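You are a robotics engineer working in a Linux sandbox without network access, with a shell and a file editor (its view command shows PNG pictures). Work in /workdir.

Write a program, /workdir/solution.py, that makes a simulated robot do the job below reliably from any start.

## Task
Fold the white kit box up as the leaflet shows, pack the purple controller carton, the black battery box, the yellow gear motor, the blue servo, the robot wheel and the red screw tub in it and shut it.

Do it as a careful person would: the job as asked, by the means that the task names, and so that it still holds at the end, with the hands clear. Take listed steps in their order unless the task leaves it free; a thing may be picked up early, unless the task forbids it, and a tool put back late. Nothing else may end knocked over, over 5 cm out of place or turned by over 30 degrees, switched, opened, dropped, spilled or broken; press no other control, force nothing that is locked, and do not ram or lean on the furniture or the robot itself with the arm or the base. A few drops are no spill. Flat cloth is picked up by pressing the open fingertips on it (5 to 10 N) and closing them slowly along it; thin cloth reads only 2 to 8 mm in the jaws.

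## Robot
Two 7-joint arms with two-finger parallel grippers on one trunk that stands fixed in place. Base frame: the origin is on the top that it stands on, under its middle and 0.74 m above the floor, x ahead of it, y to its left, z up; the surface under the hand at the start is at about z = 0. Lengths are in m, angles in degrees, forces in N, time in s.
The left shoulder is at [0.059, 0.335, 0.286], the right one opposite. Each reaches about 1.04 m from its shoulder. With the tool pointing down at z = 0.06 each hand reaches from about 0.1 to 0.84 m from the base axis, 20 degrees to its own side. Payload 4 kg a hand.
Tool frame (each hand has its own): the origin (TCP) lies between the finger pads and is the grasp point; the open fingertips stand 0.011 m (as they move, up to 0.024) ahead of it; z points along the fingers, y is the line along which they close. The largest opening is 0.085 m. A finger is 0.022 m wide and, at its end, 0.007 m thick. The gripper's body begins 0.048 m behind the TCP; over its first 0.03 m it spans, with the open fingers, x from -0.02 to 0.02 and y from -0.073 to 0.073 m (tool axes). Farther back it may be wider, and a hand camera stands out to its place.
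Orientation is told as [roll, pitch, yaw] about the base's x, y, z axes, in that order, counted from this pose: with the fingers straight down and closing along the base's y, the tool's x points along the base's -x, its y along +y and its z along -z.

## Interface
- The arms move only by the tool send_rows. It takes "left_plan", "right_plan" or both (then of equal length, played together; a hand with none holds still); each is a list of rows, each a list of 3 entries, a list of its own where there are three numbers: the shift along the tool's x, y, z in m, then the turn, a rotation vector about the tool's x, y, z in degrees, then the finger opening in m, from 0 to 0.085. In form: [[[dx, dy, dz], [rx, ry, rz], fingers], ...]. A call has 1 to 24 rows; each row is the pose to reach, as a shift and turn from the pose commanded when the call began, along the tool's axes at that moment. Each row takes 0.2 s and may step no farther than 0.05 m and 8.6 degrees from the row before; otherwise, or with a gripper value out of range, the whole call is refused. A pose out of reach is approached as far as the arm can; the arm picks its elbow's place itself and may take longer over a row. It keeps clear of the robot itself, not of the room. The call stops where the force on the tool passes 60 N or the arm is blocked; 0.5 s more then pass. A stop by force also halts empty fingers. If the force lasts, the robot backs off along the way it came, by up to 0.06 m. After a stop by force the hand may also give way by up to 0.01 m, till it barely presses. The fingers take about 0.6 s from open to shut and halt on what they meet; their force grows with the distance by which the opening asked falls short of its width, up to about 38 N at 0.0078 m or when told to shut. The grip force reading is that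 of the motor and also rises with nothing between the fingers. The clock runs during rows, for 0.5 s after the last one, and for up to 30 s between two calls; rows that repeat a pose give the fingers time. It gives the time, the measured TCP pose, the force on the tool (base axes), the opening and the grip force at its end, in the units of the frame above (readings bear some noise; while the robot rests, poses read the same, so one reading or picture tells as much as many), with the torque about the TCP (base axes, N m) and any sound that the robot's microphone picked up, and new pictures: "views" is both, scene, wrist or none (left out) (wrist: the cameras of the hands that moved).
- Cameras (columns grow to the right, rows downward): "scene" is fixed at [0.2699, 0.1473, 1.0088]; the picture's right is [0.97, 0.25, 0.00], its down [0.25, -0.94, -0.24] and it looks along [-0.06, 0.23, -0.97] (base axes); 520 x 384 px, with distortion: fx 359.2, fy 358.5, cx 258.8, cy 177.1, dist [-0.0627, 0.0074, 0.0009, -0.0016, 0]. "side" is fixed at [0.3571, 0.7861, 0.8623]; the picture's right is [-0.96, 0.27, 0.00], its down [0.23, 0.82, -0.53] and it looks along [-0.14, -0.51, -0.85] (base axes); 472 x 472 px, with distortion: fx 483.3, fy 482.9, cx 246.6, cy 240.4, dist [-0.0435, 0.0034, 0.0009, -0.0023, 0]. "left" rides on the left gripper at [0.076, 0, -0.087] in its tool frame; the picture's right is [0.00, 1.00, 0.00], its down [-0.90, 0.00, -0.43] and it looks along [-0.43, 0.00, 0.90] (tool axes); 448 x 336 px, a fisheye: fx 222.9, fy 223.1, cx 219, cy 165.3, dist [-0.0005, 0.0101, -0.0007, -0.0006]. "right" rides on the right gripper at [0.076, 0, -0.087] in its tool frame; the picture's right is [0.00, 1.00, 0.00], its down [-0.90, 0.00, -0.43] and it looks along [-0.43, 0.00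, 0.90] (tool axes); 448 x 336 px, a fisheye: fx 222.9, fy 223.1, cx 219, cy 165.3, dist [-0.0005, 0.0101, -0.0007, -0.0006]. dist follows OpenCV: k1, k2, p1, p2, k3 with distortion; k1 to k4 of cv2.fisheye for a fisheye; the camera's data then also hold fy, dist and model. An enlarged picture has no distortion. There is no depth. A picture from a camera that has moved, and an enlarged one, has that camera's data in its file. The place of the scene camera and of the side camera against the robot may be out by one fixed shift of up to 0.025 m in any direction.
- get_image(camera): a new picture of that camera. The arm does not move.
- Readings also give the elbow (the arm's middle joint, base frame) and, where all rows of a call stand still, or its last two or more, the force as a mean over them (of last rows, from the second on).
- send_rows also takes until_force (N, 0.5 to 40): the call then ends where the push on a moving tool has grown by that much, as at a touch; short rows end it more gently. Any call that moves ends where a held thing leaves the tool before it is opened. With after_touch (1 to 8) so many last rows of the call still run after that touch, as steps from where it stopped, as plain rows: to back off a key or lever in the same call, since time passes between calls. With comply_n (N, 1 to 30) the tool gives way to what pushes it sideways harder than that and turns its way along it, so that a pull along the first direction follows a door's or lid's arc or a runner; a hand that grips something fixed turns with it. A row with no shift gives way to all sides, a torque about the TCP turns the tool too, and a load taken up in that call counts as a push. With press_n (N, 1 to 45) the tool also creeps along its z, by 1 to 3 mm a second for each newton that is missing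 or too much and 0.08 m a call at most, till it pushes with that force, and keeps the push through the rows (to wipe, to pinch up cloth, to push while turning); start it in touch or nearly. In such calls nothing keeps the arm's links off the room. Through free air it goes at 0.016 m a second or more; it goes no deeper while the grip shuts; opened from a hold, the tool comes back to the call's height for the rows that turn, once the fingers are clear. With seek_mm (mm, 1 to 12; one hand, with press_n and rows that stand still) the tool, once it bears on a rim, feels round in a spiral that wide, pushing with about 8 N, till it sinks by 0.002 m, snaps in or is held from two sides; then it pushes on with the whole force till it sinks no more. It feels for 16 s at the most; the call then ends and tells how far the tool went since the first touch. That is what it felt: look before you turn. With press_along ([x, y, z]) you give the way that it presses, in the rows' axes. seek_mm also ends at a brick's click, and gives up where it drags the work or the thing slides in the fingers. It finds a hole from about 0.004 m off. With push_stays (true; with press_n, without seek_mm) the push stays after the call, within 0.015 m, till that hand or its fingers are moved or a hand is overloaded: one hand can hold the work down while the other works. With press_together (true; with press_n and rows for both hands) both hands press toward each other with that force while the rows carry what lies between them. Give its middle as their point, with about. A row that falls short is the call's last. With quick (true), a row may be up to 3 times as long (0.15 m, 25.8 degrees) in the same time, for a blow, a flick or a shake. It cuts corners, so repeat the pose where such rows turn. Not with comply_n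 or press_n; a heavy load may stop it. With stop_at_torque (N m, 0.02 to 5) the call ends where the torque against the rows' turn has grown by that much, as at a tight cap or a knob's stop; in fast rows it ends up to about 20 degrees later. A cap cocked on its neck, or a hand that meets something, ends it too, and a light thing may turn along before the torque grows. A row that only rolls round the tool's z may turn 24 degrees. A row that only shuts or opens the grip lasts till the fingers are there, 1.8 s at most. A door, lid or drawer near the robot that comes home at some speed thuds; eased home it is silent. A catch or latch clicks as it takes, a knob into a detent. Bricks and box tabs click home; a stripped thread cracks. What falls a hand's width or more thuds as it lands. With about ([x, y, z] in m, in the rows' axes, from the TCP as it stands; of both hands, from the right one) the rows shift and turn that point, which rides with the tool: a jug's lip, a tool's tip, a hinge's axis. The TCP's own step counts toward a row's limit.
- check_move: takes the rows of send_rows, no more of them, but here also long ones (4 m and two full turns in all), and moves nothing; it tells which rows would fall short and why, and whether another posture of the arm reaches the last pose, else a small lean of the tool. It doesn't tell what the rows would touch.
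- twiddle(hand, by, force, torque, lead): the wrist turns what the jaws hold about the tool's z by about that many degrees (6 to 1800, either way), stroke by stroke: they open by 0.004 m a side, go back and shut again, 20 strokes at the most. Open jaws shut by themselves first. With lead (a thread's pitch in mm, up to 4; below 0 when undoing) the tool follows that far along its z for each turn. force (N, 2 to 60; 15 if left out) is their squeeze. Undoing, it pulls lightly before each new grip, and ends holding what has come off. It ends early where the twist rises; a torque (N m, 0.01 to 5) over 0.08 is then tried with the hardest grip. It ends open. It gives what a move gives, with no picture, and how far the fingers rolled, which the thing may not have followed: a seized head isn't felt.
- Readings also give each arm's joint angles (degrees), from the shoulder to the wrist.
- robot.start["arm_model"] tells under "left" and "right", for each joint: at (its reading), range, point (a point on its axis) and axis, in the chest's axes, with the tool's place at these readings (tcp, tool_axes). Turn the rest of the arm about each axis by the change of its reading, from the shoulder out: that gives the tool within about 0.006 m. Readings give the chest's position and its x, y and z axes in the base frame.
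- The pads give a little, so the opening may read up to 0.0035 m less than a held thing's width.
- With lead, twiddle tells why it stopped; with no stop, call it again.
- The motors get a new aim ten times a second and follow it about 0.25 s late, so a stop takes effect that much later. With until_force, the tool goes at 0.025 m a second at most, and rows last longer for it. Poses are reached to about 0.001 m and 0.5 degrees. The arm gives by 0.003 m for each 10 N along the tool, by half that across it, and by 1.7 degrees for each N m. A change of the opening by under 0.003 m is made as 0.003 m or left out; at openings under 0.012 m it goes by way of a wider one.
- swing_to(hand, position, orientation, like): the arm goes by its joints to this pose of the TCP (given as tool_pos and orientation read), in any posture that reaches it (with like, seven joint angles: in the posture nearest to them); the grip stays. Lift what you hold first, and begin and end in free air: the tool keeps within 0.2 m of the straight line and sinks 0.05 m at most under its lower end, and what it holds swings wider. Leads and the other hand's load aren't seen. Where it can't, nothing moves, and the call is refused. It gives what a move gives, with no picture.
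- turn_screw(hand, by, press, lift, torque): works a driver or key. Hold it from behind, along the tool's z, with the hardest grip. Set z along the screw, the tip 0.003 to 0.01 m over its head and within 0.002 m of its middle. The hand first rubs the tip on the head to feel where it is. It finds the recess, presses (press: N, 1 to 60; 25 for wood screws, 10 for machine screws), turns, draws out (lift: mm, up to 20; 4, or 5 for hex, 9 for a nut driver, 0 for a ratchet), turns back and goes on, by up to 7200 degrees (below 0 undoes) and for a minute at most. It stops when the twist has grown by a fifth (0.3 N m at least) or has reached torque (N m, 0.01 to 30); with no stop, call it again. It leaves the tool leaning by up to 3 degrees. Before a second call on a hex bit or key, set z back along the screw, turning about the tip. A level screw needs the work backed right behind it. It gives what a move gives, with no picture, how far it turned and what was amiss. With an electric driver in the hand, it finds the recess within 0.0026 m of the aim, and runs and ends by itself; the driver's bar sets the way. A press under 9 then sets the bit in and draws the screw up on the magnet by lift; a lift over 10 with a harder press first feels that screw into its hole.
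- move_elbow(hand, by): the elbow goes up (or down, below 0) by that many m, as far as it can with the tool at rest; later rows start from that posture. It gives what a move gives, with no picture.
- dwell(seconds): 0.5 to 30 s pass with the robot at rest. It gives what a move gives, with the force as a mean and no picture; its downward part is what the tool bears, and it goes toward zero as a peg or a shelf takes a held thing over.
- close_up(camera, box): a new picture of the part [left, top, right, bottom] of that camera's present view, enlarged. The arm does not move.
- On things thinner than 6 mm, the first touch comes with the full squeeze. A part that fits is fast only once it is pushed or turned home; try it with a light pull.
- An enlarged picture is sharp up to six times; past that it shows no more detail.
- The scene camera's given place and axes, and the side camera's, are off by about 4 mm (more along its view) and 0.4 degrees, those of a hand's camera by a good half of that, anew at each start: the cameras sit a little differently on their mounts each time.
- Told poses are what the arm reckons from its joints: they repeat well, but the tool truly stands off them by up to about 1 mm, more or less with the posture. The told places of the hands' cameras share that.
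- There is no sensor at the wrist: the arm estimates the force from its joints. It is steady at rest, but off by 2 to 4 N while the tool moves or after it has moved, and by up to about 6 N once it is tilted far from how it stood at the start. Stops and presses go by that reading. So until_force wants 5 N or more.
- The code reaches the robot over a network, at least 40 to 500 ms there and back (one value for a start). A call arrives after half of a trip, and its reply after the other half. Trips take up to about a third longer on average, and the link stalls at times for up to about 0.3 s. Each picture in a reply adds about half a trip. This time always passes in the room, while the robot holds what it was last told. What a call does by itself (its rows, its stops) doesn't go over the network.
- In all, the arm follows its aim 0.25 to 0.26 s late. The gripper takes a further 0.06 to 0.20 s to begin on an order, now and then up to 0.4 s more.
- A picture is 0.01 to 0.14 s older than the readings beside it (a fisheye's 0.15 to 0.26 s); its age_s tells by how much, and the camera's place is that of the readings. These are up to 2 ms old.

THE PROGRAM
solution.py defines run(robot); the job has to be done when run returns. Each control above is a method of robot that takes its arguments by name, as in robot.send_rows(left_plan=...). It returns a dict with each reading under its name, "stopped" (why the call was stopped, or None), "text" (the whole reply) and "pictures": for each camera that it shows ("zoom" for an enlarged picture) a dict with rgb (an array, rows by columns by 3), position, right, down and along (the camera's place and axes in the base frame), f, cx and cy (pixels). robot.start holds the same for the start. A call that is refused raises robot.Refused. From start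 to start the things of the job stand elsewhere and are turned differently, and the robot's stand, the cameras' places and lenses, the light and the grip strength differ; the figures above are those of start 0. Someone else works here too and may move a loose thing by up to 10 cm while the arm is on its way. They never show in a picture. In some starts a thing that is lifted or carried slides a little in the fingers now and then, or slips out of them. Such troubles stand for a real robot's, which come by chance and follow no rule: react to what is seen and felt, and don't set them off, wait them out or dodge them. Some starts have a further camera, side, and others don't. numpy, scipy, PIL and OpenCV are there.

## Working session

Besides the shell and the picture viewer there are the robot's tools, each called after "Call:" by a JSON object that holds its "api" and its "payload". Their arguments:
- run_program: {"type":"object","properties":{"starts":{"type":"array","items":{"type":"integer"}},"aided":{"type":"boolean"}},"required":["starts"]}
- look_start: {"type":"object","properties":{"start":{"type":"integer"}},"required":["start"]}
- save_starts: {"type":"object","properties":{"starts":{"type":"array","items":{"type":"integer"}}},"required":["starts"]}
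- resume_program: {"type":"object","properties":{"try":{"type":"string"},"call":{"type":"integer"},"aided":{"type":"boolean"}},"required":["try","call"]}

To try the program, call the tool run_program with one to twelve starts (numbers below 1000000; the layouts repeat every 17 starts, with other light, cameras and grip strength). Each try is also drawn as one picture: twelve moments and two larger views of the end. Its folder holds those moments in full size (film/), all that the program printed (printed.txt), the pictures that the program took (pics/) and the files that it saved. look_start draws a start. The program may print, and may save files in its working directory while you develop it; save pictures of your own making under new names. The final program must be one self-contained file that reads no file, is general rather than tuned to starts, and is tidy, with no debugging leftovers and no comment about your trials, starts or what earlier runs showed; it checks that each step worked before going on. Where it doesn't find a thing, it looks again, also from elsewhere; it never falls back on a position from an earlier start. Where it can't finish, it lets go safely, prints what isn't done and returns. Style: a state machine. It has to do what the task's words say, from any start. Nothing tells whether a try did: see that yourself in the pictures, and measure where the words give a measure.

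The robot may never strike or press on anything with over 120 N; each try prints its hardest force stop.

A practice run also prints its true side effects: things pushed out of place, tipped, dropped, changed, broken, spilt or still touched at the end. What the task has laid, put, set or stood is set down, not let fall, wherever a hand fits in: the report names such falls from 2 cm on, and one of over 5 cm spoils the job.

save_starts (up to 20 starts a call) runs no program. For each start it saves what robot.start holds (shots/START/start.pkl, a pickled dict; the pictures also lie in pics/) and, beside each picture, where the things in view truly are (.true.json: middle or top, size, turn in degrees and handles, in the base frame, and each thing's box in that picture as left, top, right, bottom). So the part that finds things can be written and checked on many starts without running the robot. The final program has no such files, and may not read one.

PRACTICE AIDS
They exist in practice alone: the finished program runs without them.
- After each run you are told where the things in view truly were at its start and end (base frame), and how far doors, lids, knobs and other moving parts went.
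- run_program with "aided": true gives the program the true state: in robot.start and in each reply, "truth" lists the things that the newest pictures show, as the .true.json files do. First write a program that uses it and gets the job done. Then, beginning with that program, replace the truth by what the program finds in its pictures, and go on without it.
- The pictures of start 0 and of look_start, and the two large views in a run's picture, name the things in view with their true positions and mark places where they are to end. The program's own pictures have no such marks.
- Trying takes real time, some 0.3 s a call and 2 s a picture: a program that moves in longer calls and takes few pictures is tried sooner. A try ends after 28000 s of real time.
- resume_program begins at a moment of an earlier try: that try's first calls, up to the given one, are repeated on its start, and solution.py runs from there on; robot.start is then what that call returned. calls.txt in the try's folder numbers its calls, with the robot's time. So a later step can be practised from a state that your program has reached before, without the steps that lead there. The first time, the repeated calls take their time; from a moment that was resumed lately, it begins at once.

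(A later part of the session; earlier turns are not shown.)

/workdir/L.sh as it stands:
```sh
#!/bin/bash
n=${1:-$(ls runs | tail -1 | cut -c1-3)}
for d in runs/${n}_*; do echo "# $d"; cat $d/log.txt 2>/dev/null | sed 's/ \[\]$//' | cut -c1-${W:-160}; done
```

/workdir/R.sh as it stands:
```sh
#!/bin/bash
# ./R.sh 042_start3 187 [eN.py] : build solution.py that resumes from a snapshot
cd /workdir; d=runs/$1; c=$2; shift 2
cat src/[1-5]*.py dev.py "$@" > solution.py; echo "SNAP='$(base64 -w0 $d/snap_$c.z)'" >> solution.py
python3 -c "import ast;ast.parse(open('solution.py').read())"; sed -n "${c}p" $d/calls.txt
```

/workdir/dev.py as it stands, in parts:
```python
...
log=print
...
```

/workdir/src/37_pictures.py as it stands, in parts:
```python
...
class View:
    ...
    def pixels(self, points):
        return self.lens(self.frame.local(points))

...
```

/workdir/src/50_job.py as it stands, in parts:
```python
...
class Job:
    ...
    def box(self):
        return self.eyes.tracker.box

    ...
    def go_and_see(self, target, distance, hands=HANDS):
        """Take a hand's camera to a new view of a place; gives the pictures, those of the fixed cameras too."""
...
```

```bash
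cd /workdir && cat o1.txt o2.txt | tail -n +1 | grep -v "^5 \|^12 "; grep -n "item\|FETCH\|STOW\|SEEK\|COUNT" runs/042_start29/log.txt | cut -c1-90 | head -48; ls runs/042_start29/pics | tail -4; ls runs/042_start29/pics | wc -l
```

```text
126:SEEK purple controller carton t=670 call=331 
127:     item carton left True err 1.5,0.1,2 
128:     item box left False [0.344, 0.313, 0.013] 
129:     item box scene True err 0.3,-2.7,0 
130:     item motor left True err 1.5,-0.4,0 
131:     item servo left True err 0.8,1.1,-2 
132:     item wheel left True err 1.0,-2.3,0 
133:     item tub left True err 1.5,-0.5,0 
142:FETCH black battery box t=730 call=359 
143:     item box left True err 1.0,-1.3,-1 
144:STOW black battery box t=746 call=365 
146:     item box left True err 1.3,-0.3,1 
147:FETCH blue servo t=774 call=376 
148:     item servo left True err -1.1,-0.8,-3 
149:STOW blue servo t=793 call=383 
151:     item servo left False [-0.217, 0.041, 0.01] 
152:SEEK purple controller carton t=811 call=392 
153:     item servo left False [-0.217, 0.041, 0.01] 
154:     item servo scene False [-0.217, 0.041, 0.01] 
155:     item servo left False [-0.217, 0.041, 0.01] 
156:     item servo scene False [-0.217, 0.041, 0.01] 
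157:     item servo left False [-0.217, 0.041, 0.01] 
158:     item servo scene False [-0.217, 0.041, 0.01] 
159:     item servo right False [-0.217, 0.041, 0.01] 
160:     item servo scene False [-0.217, 0.041, 0.01] 
161:     item servo left False [-0.217, 0.041, 0.01] 
162:     item servo scene False [-0.217, 0.041, 0.01] 
163:SEEK purple controller carton t=878 call=423 
164:     item servo left False [-0.217, 0.041, 0.01] 
165:     item servo scene False [-0.217, 0.041, 0.01] 
166:     item servo right False [-0.217, 0.041, 0.01] 
167:     item servo scene False [-0.217, 0.041, 0.01] 
168:     item servo left False [-0.217, 0.041, 0.01] 
169:     item servo scene False [-0.217, 0.041, 0.01] 
170:     item servo right False [-0.217, 0.041, 0.01] 
171:     item servo scene False [-0.217, 0.041, 0.01] 
172:     item servo left False [-0.217, 0.041, 0.01] 
173:     item servo scene False [-0.217, 0.041, 0.01] 
174:SEEK purple controller carton t=920 call=448 
175:     item servo left False [-0.217, 0.041, 0.01] 
176:     item servo scene False [-0.217, 0.041, 0.01] 
177:     item servo left False [-0.217, 0.041, 0.01] 
178:     item servo scene False [-0.217, 0.041, 0.01] 
179:     item servo left False [-0.217, 0.041, 0.01] 
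180:     item servo scene False [-0.217, 0.041, 0.01] 
181:     item servo left False [-0.217, 0.041, 0.01] 
182:     item servo scene False [-0.217, 0.041, 0.01] 
183:     item servo left False [-0.217, 0.041, 0.01] 
506_scene.json
506_scene.png
507_side.json
507_side.png
456
```

```bash
cd /workdir && cat > e24.py <<'E'
def dev_hook(j):
    out=[]
    for target,d in ((j.box.origin,0.3),(j.eyes.tray.origin,0.3)):
        v=j.go_and_see(target,d)[0]; c=v.pixels(target+0.01*Z); r=0.15*v.focus[0]/d
        rep=j.robot.close_up(camera=v.camera,box=[int(max(c[0]-r,0)),int(max(c[1]-r,0)),int(min(c[0]+r,447)),int(min(c[1]+r,335))])
        p=rep['pictures']['zoom']; log(v.camera,c,r,list(rep),{k:(x if k!='rgb' else x.shape) for k,x in p.items()},v.told.origin,v.told.axes.T,rep['text'][:400])
    raise Enough
E
./R.sh 042_start29 392 e24.py
```

```text
392 811.7 s get_image
```

Call:
{"api": "resume_program", "payload": {"try": "042_start29", "call": 392, "aided": true}}

```text
start 29: the program ran to its end; ended at 831 s after 15 calls; force stops 0; side effects: none; picture: runs/048_start29/film.png
truly, at the start (base frame, m): white kit box middle [0.108, 0.122, 0.001], turned 124.0 degrees; purple controller carton middle [0.405, 0.376, 0.013], turned -133.0 degrees; white kit box inside top [0.107, 0.121, 0.002], turned 124.0 degrees; black battery box middle [0.344, 0.313, 0.013], turned -136.0 degrees; yellow gear motor middle [0.35, 0.429, 0.014], turned -132.0 degrees; blue servo middle [0.291, 0.364, 0.012], turned -135.0 degrees; robot wheel middle [0.295, 0.482, 0.013], turned -131.0 degrees; red screw tub middle [0.234, 0.418, 0.014], turned -134.0 degrees; box leaflet middle [0.257, -0.102, 0.133], turned -146.0 degrees; goods tray middle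 [0.32, 0.397, 0.005], turned -134.0 degrees; white kit box left front ear middle [0.264, 0.073, 0.001], turned to -0.0 degrees (shut 90.0, open 0.0); white kit box left side middle [0.18, 0.016, 0.001], turned to 0.0 degrees (shut 90.0, open 0.0); white kit box inner wall middle [0.24, 0.211, 0.001], turned to -0.0 degrees (shut 90.0, open 0.0); white kit box wall top middle [0.216, 0.195, 0.001], turned to -0.0 degrees (shut 90.0, open 0.0); white kit box front wall middle [0.192, 0.179, 0.001], turned to -0.0 degrees (shut 90.0, open 0.0); yellow polishing cloth middle [0.554, 0.238, 0.018], its own corners [[0.592, 0.172, 0.001], [0.662, 0.221, 0.007], [0.478, 0.282, 0.001], [0.459, 0.156, 0.001]], 29% lying open
truly, at the end (base frame, m): white kit box middle [-0.195, -0.015, 0.001], turned 76.0 degrees; purple controller carton middle [0.405, 0.376, 0.013], turned -133.0 degrees; white kit box inside top [-0.196, -0.014, 0.002], turned 76.0 degrees; black battery box middle [-0.227, -0.011, 0.011], turned -12.0 degrees; yellow gear motor middle [0.35, 0.429, 0.014], turned -132.0 degrees; blue servo middle [-0.218, 0.04, 0.01], turned -10.0 degrees; robot wheel middle [0.295, 0.482, 0.013], turned -131.0 degrees; red screw tub middle [0.234, 0.418, 0.014], turned -134.0 degrees; goods tray middle [0.32, 0.397, 0.005], turned -134.0 degrees; yellow polishing cloth middle [0.554, 0.238, 0.018], its own corners [[0.592, 0.172, 0.001], [0.662, 0.221, 0.007], [0.478, 0.282, 0.001], [0.459, 0.156, 0.001]], 29% lying open
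truly, parts that move: white kit box left front ear turns from 90 (shut) to 0 (open) degrees: -0 at the start, -76.1 to 172 on the way, 89.6 at the end; white kit box left side turns from 90 (shut) to 0 (open) degrees: 0 at the start, 0 to 165.3 on the way, 89.9 at the end; white kit box inner wall turns from 90 (shut) to 0 (open) degrees: -0 at the start, -0 to 91.1 on the way, 91 at the end; white kit box wall top turns from 90 (shut) to 0 (open) degrees: -0 at the start, -0.1 to 101.2 on the way, 88.2 at the end; white kit box front wall turns from 90 (shut) to 0 (open) degrees: -0 at the start, -0 to 90.3 on the way, 89.5 at the end; white kit box back wall turns from 90 (shut) to 0 (open) degrees: -0 at the start, -0.4 to 0.3 on the way, 0.1 at the end; white kit box left back ear turns from 90 (shut) to 0 (open) degrees: 0 at the start, -82 to 172 on the way, 92.9 at the end; white kit box right side turns from 90 (shut) to 0 (open) degrees: 0 at the start, 0 to 164.2 on the way, 89.8 at the end
```

```bash
cd /workdir && W=900 ./L.sh 048; ls runs/048*/pics; cat o1.txt o2.txt | grep -v "^5 \|^12 "
```

```text
# runs/048_start29
left [218.2116  98.8279] 111.45000000000002 ['stopped', 'text', '1.46 times; it has an f, cx and cy of its own', 'truth', 'pictures'] {'position': array([-0.2958, -0.0156,  0.2824]), 'right': array([-0.4653,  0.8685, -0.1709]), 'down': array([0.6755, 0.4732, 0.5656]), 'along': array([ 0.5721,  0.1477, -0.8068]), 'f': 324.6, 'cx': 227.5, 'cy': 354.0, 'age_s': 0.193, 'rgb': (448, 448, 3)} [-0.2958 -0.0155  0.2823] [[-0.4653  0.8685 -0.1709]
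 [ 0.6754  0.4732  0.5658]
 [ 0.5723  0.1478 -0.8067]] 1.46 times; it has an f, cx and cy of its own
left [218.3091  97.0189] 111.45000000000002 ['stopped', 'text', '1.46 times; it has an f, cx and cy of its own', 'truth', 'pictures'] {'position': array([0.3203, 0.3951, 0.3003]), 'right': array([ 0.866 , -0.4999,  0.0002]), 'down': array([-0.4769, -0.826 ,  0.3003]), 'along': array([-0.1499, -0.2602, -0.9538]), 'f': 324.6, 'cx': 227.5, 'cy': 355.6, 'age_s': 0.214, 'rgb': (448, 448, 3)} [0.3203 0.3951 0.3003] [[ 0.866  -0.4999  0.0001]
 [-0.4769 -0.8261  0.3003]
 [-0.1501 -0.2601 -0.9538]] 1.46 times; it has an f, cx and cy of its own
ENOUGH
438_left.json
438_left.png
442_left.json
442_left.png
443_scene.json
443_scene.png
444_side.json
444_side.png
445_zoom.json
445_zoom.png
451_left.json
451_left.png
452_scene.json
452_scene.png
453_side.json
453_side.png
454_zoom.json
454_zoom.png
13 0 OK t=1121 cpu=381 [4,6,112 5s] rs:r11 [-1,1,124 19s] [-6,-1,130 29s] [-19,-9,176 36s] [-30,-14,-153 33s] ls:r5 rbe:r23 lfe:l23 rfe:l23 lbe:r17 fw:l15 [-28,-15,-146 18s] iw:l9 rw:r19 tf:r10 !tuck flap: no free way for the arms! tf:r10 [-29,-14,-151 10s] lw:l8 + + + + + + !back wall: no free way for the arms! [-16,0,92 26s] [-10,-20,102 3s] bw:r9 ld:r10 
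0 0 FAIL t=125 cpu=258 [22,25,133 3s] ls:r10 [8,14,134 21s] [0,4,139 27s] [none] [none] [none] [none] [none] [none] [none] 
8 0 OK t=954 cpu=194 [20,22,139 7s] ls:r16 [4,7,140 15s] rs:r19 lfe:l17 [1,0,139 17s] [-12,-8,136 19s] rbe:r13 [-26,-7,141 18s] lbe:r22 rfe:l19 fw:l16 iw:l12 lw:r21 rw:l20 [-20,-1,137 6s] tf:r15 + + + + + + [-13,-18,92 5s] bw:r11 ld:r12 
11 0 OK t=1162 cpu=345 ls:r15 [3,4,106 14s] rs:r7 lfe:l15 rfe:r11 [-1,0,46 11s] [-5,-18,11 17s] lbe:r9 [-21,-24,32 12s] rbe:l12 [-19,-32,38 11s] [-21,-32,33 8s] fw:r0 !front wall: no free way for the arms! fw:r0 !front wall: no free way for the arms! fw:r1 [-18,-32,39 6s] [-19,-33,39 9s] iw:r1 tf:l18 rw:l18 [-18,-31,43 7s] lw:r6 + + + + + + bw:r10 ld:r12 
10 0 OK t=662 cpu=69 rs:l10 [26,17,-87 11s] ls:l14 lbe:l24 rbe:l25 rfe:r22 [21,22,29 8s] lfe:r23 fw:r8 [23,22,4 11s] iw:r15 rw:l19 tf:l19 [24,24,0 6s] lw:l6 + + + + + + bw:l19 ld:l18 
16 0 OK t=1183 cpu=343 [20,18,138 3s] ls:l12 [0,0,95 16s] [-5,-3,91 20s] [-18,-26,56 18s] rs:r8 rbe:l18 lbe:r14 [-18,-27,52 13s] lfe:r4 [-17,-26,56 12s] [-18,-27,51 10s] [-17,-26,56 9s] [-16,-25,57 8s] rfe:l-3 !right front ear: no free way for the arms! rfe:l-1 [-19,-27,52 11s] fw:r14 iw:r9 tf:l19 rw:l18 [-24,-30,31 8s] lw:r6 + + + + + + bw:r9 ld:r11 
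14 0 OK t=687 cpu=68 ls:r17 [25,31,93 11s] rs:l15 rfe:l23 lbe:r17 lfe:r10 [28,37,55 7s] rbe:l18 fw:r9 iw:r10 [21,19,-33 8s] rw:r21 lw:l21 tf:l10 + + + + [22,19,-48 3s] + + bw:l23 ld:l23 
```

```bash
cd /workdir && pkill -f sim.py; ls; wc -l src/*.py; cat o1.txt o2.txt | tail -30
```

```text
C.sh
F.sh
L.sh
R.sh
base.py
dev.py
devmodel.py
devroom.py
e1.py
e10.py
e11.py
e12.py
e13.py
e14.py
e15.py
e16.py
e17.py
e18.py
e19.py
e2.py
e20.py
e21.py
e22.py
e23.py
e24.py
e2b.py
e3.py
e4.py
e5.py
e6.py
e7.py
e8.py
e9.py
geo0.py
ld.py
lib.py
mk.sh
mos.py
o1.txt
o2.txt
p1.py
pics
q1.py
q2.py
q3.py
q4.py
q5.py
rooms
rooms.py
runs
s1.py
s2.py
s3.py
s4.py
sheet.py
shots
sim.py
solution.py
src
src_bak1
src_bak2
src_bak3
start0
t1.py
t2.py
t3.py
t4.py
t5.py
t6.py
top.py
v
v1.py
v2.py
v3.py
v4.py
   195 src/10_geometry.py
   396 src/20_planner.py
   285 src/30_strokes.py
    79 src/33_steps.py
   172 src/35_placing.py
   243 src/37_pictures.py
   145 src/38_tracking.py
   185 src/39_room.py
   157 src/40_motion.py
   384 src/50_job.py
  2241 total
5 0 OK t=1004 cpu=284 [5,6,125 4s] rs:r18 [-1,2,145 22s] [-5,0,157 24s] [-20,-7,-161 29s] [-31,-12,-136 23s] ls:l12 lfe:l24 rbe:r22 lbe:r21 rfe:l20 fw:l19 [-32,-11,-134 14s] iw:r8 lw:r12 tf:r11 [-26,-7,-150 6s] rw:r6 + + + + + + [-26,-28,29 13s] bw:r12 ld:r12 {'stand bw rows': -23, 'stand bw swing': -24, 'stand ld rows': 0}
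13 0 OK t=1121 cpu=381 [4,6,112 5s] rs:r11 [-1,1,124 19s] [-6,-1,130 29s] [-19,-9,176 36s] [-30,-14,-153 33s] ls:r5 rbe:r23 lfe:l23 rfe:l23 lbe:r17 fw:l15 [-28,-15,-146 18s] iw:l9 rw:r19 tf:r10 !tuck flap: no free way for the arms! tf:r10 [-29,-14,-151 10s] lw:l8 + + + + + + !back wall: no free way for the arms! [-16,0,92 26s] [-10,-20,102 3s] bw:r9 ld:r10 
0 0 FAIL t=125 cpu=258 [22,25,133 3s] ls:r10 [8,14,134 21s] [0,4,139 27s] [none] [none] [none] [none] [none] [none] [none] 
8 0 OK t=954 cpu=194 [20,22,139 7s] ls:r16 [4,7,140 15s] rs:r19 lfe:l17 [1,0,139 17s] [-12,-8,136 19s] rbe:r13 [-26,-7,141 18s] lbe:r22 rfe:l19 fw:l16 iw:l12 lw:r21 rw:l20 [-20,-1,137 6s] tf:r15 + + + + + + [-13,-18,92 5s] bw:r11 ld:r12 
12 0 OK t=1009 cpu=329 [2,7,123 10s] rs:r19 [-1,4,129 28s] [-4,1,131 31s] [-16,-9,144 32s] [-22,-17,158 29s] ls:l0 rbe:r20 rfe:l16 lbe:r17 [-20,-17,160 16s] [-19,-18,160 17s] lfe:r0 fw:l14 [-20,-17,160 16s] iw:l8 tf:r14 !tuck flap: no free way for the arms! tf:r14 rw:l17 lw:r12 + + + + + + !yellow gear motor: no free way for the arms! [-24,-41,55 7s] bw:r8 ld:r8 
11 0 OK t=1162 cpu=345 ls:r15 [3,4,106 14s] rs:r7 lfe:l15 rfe:r11 [-1,0,46 11s] [-5,-18,11 17s] lbe:r9 [-21,-24,32 12s] rbe:l12 [-19,-32,38 11s] [-21,-32,33 8s] fw:r0 !front wall: no free way for the arms! fw:r0 !front wall: no free way for the arms! fw:r1 [-18,-32,39 6s] [-19,-33,39 9s] iw:r1 tf:l18 rw:l18 [-18,-31,43 7s] lw:r6 + + + + + + bw:r10 ld:r12 
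10 0 OK t=662 cpu=69 rs:l10 [26,17,-87 11s] ls:l14 lbe:l24 rbe:l25 rfe:r22 [21,22,29 8s] lfe:r23 fw:r8 [23,22,4 11s] iw:r15 rw:l19 tf:l19 [24,24,0 6s] lw:l6 + + + + + + bw:l19 ld:l18 
16 0 OK t=1183 cpu=343 [20,18,138 3s] ls:l12 [0,0,95 16s] [-5,-3,91 20s] [-18,-26,56 18s] rs:r8 rbe:l18 lbe:r14 [-18,-27,52 13s] lfe:r4 [-17,-26,56 12s] [-18,-27,51 10s] [-17,-26,56 9s] [-16,-25,57 8s] rfe:l-3 !right front ear: no free way for the arms! rfe:l-1 [-19,-27,52 11s] fw:r14 iw:r9 tf:l19 rw:l18 [-24,-30,31 8s] lw:r6 + + + + + + bw:r9 ld:r11 
14 0 OK t=687 cpu=68 ls:r17 [25,31,93 11s] rs:l15 rfe:l23 lbe:r17 lfe:r10 [28,37,55 7s] rbe:l18 fw:r9 iw:r10 [21,19,-33 8s] rw:r21 lw:l21 tf:l10 + + + + [22,19,-48 3s] + + bw:l23 ld:l23 
```

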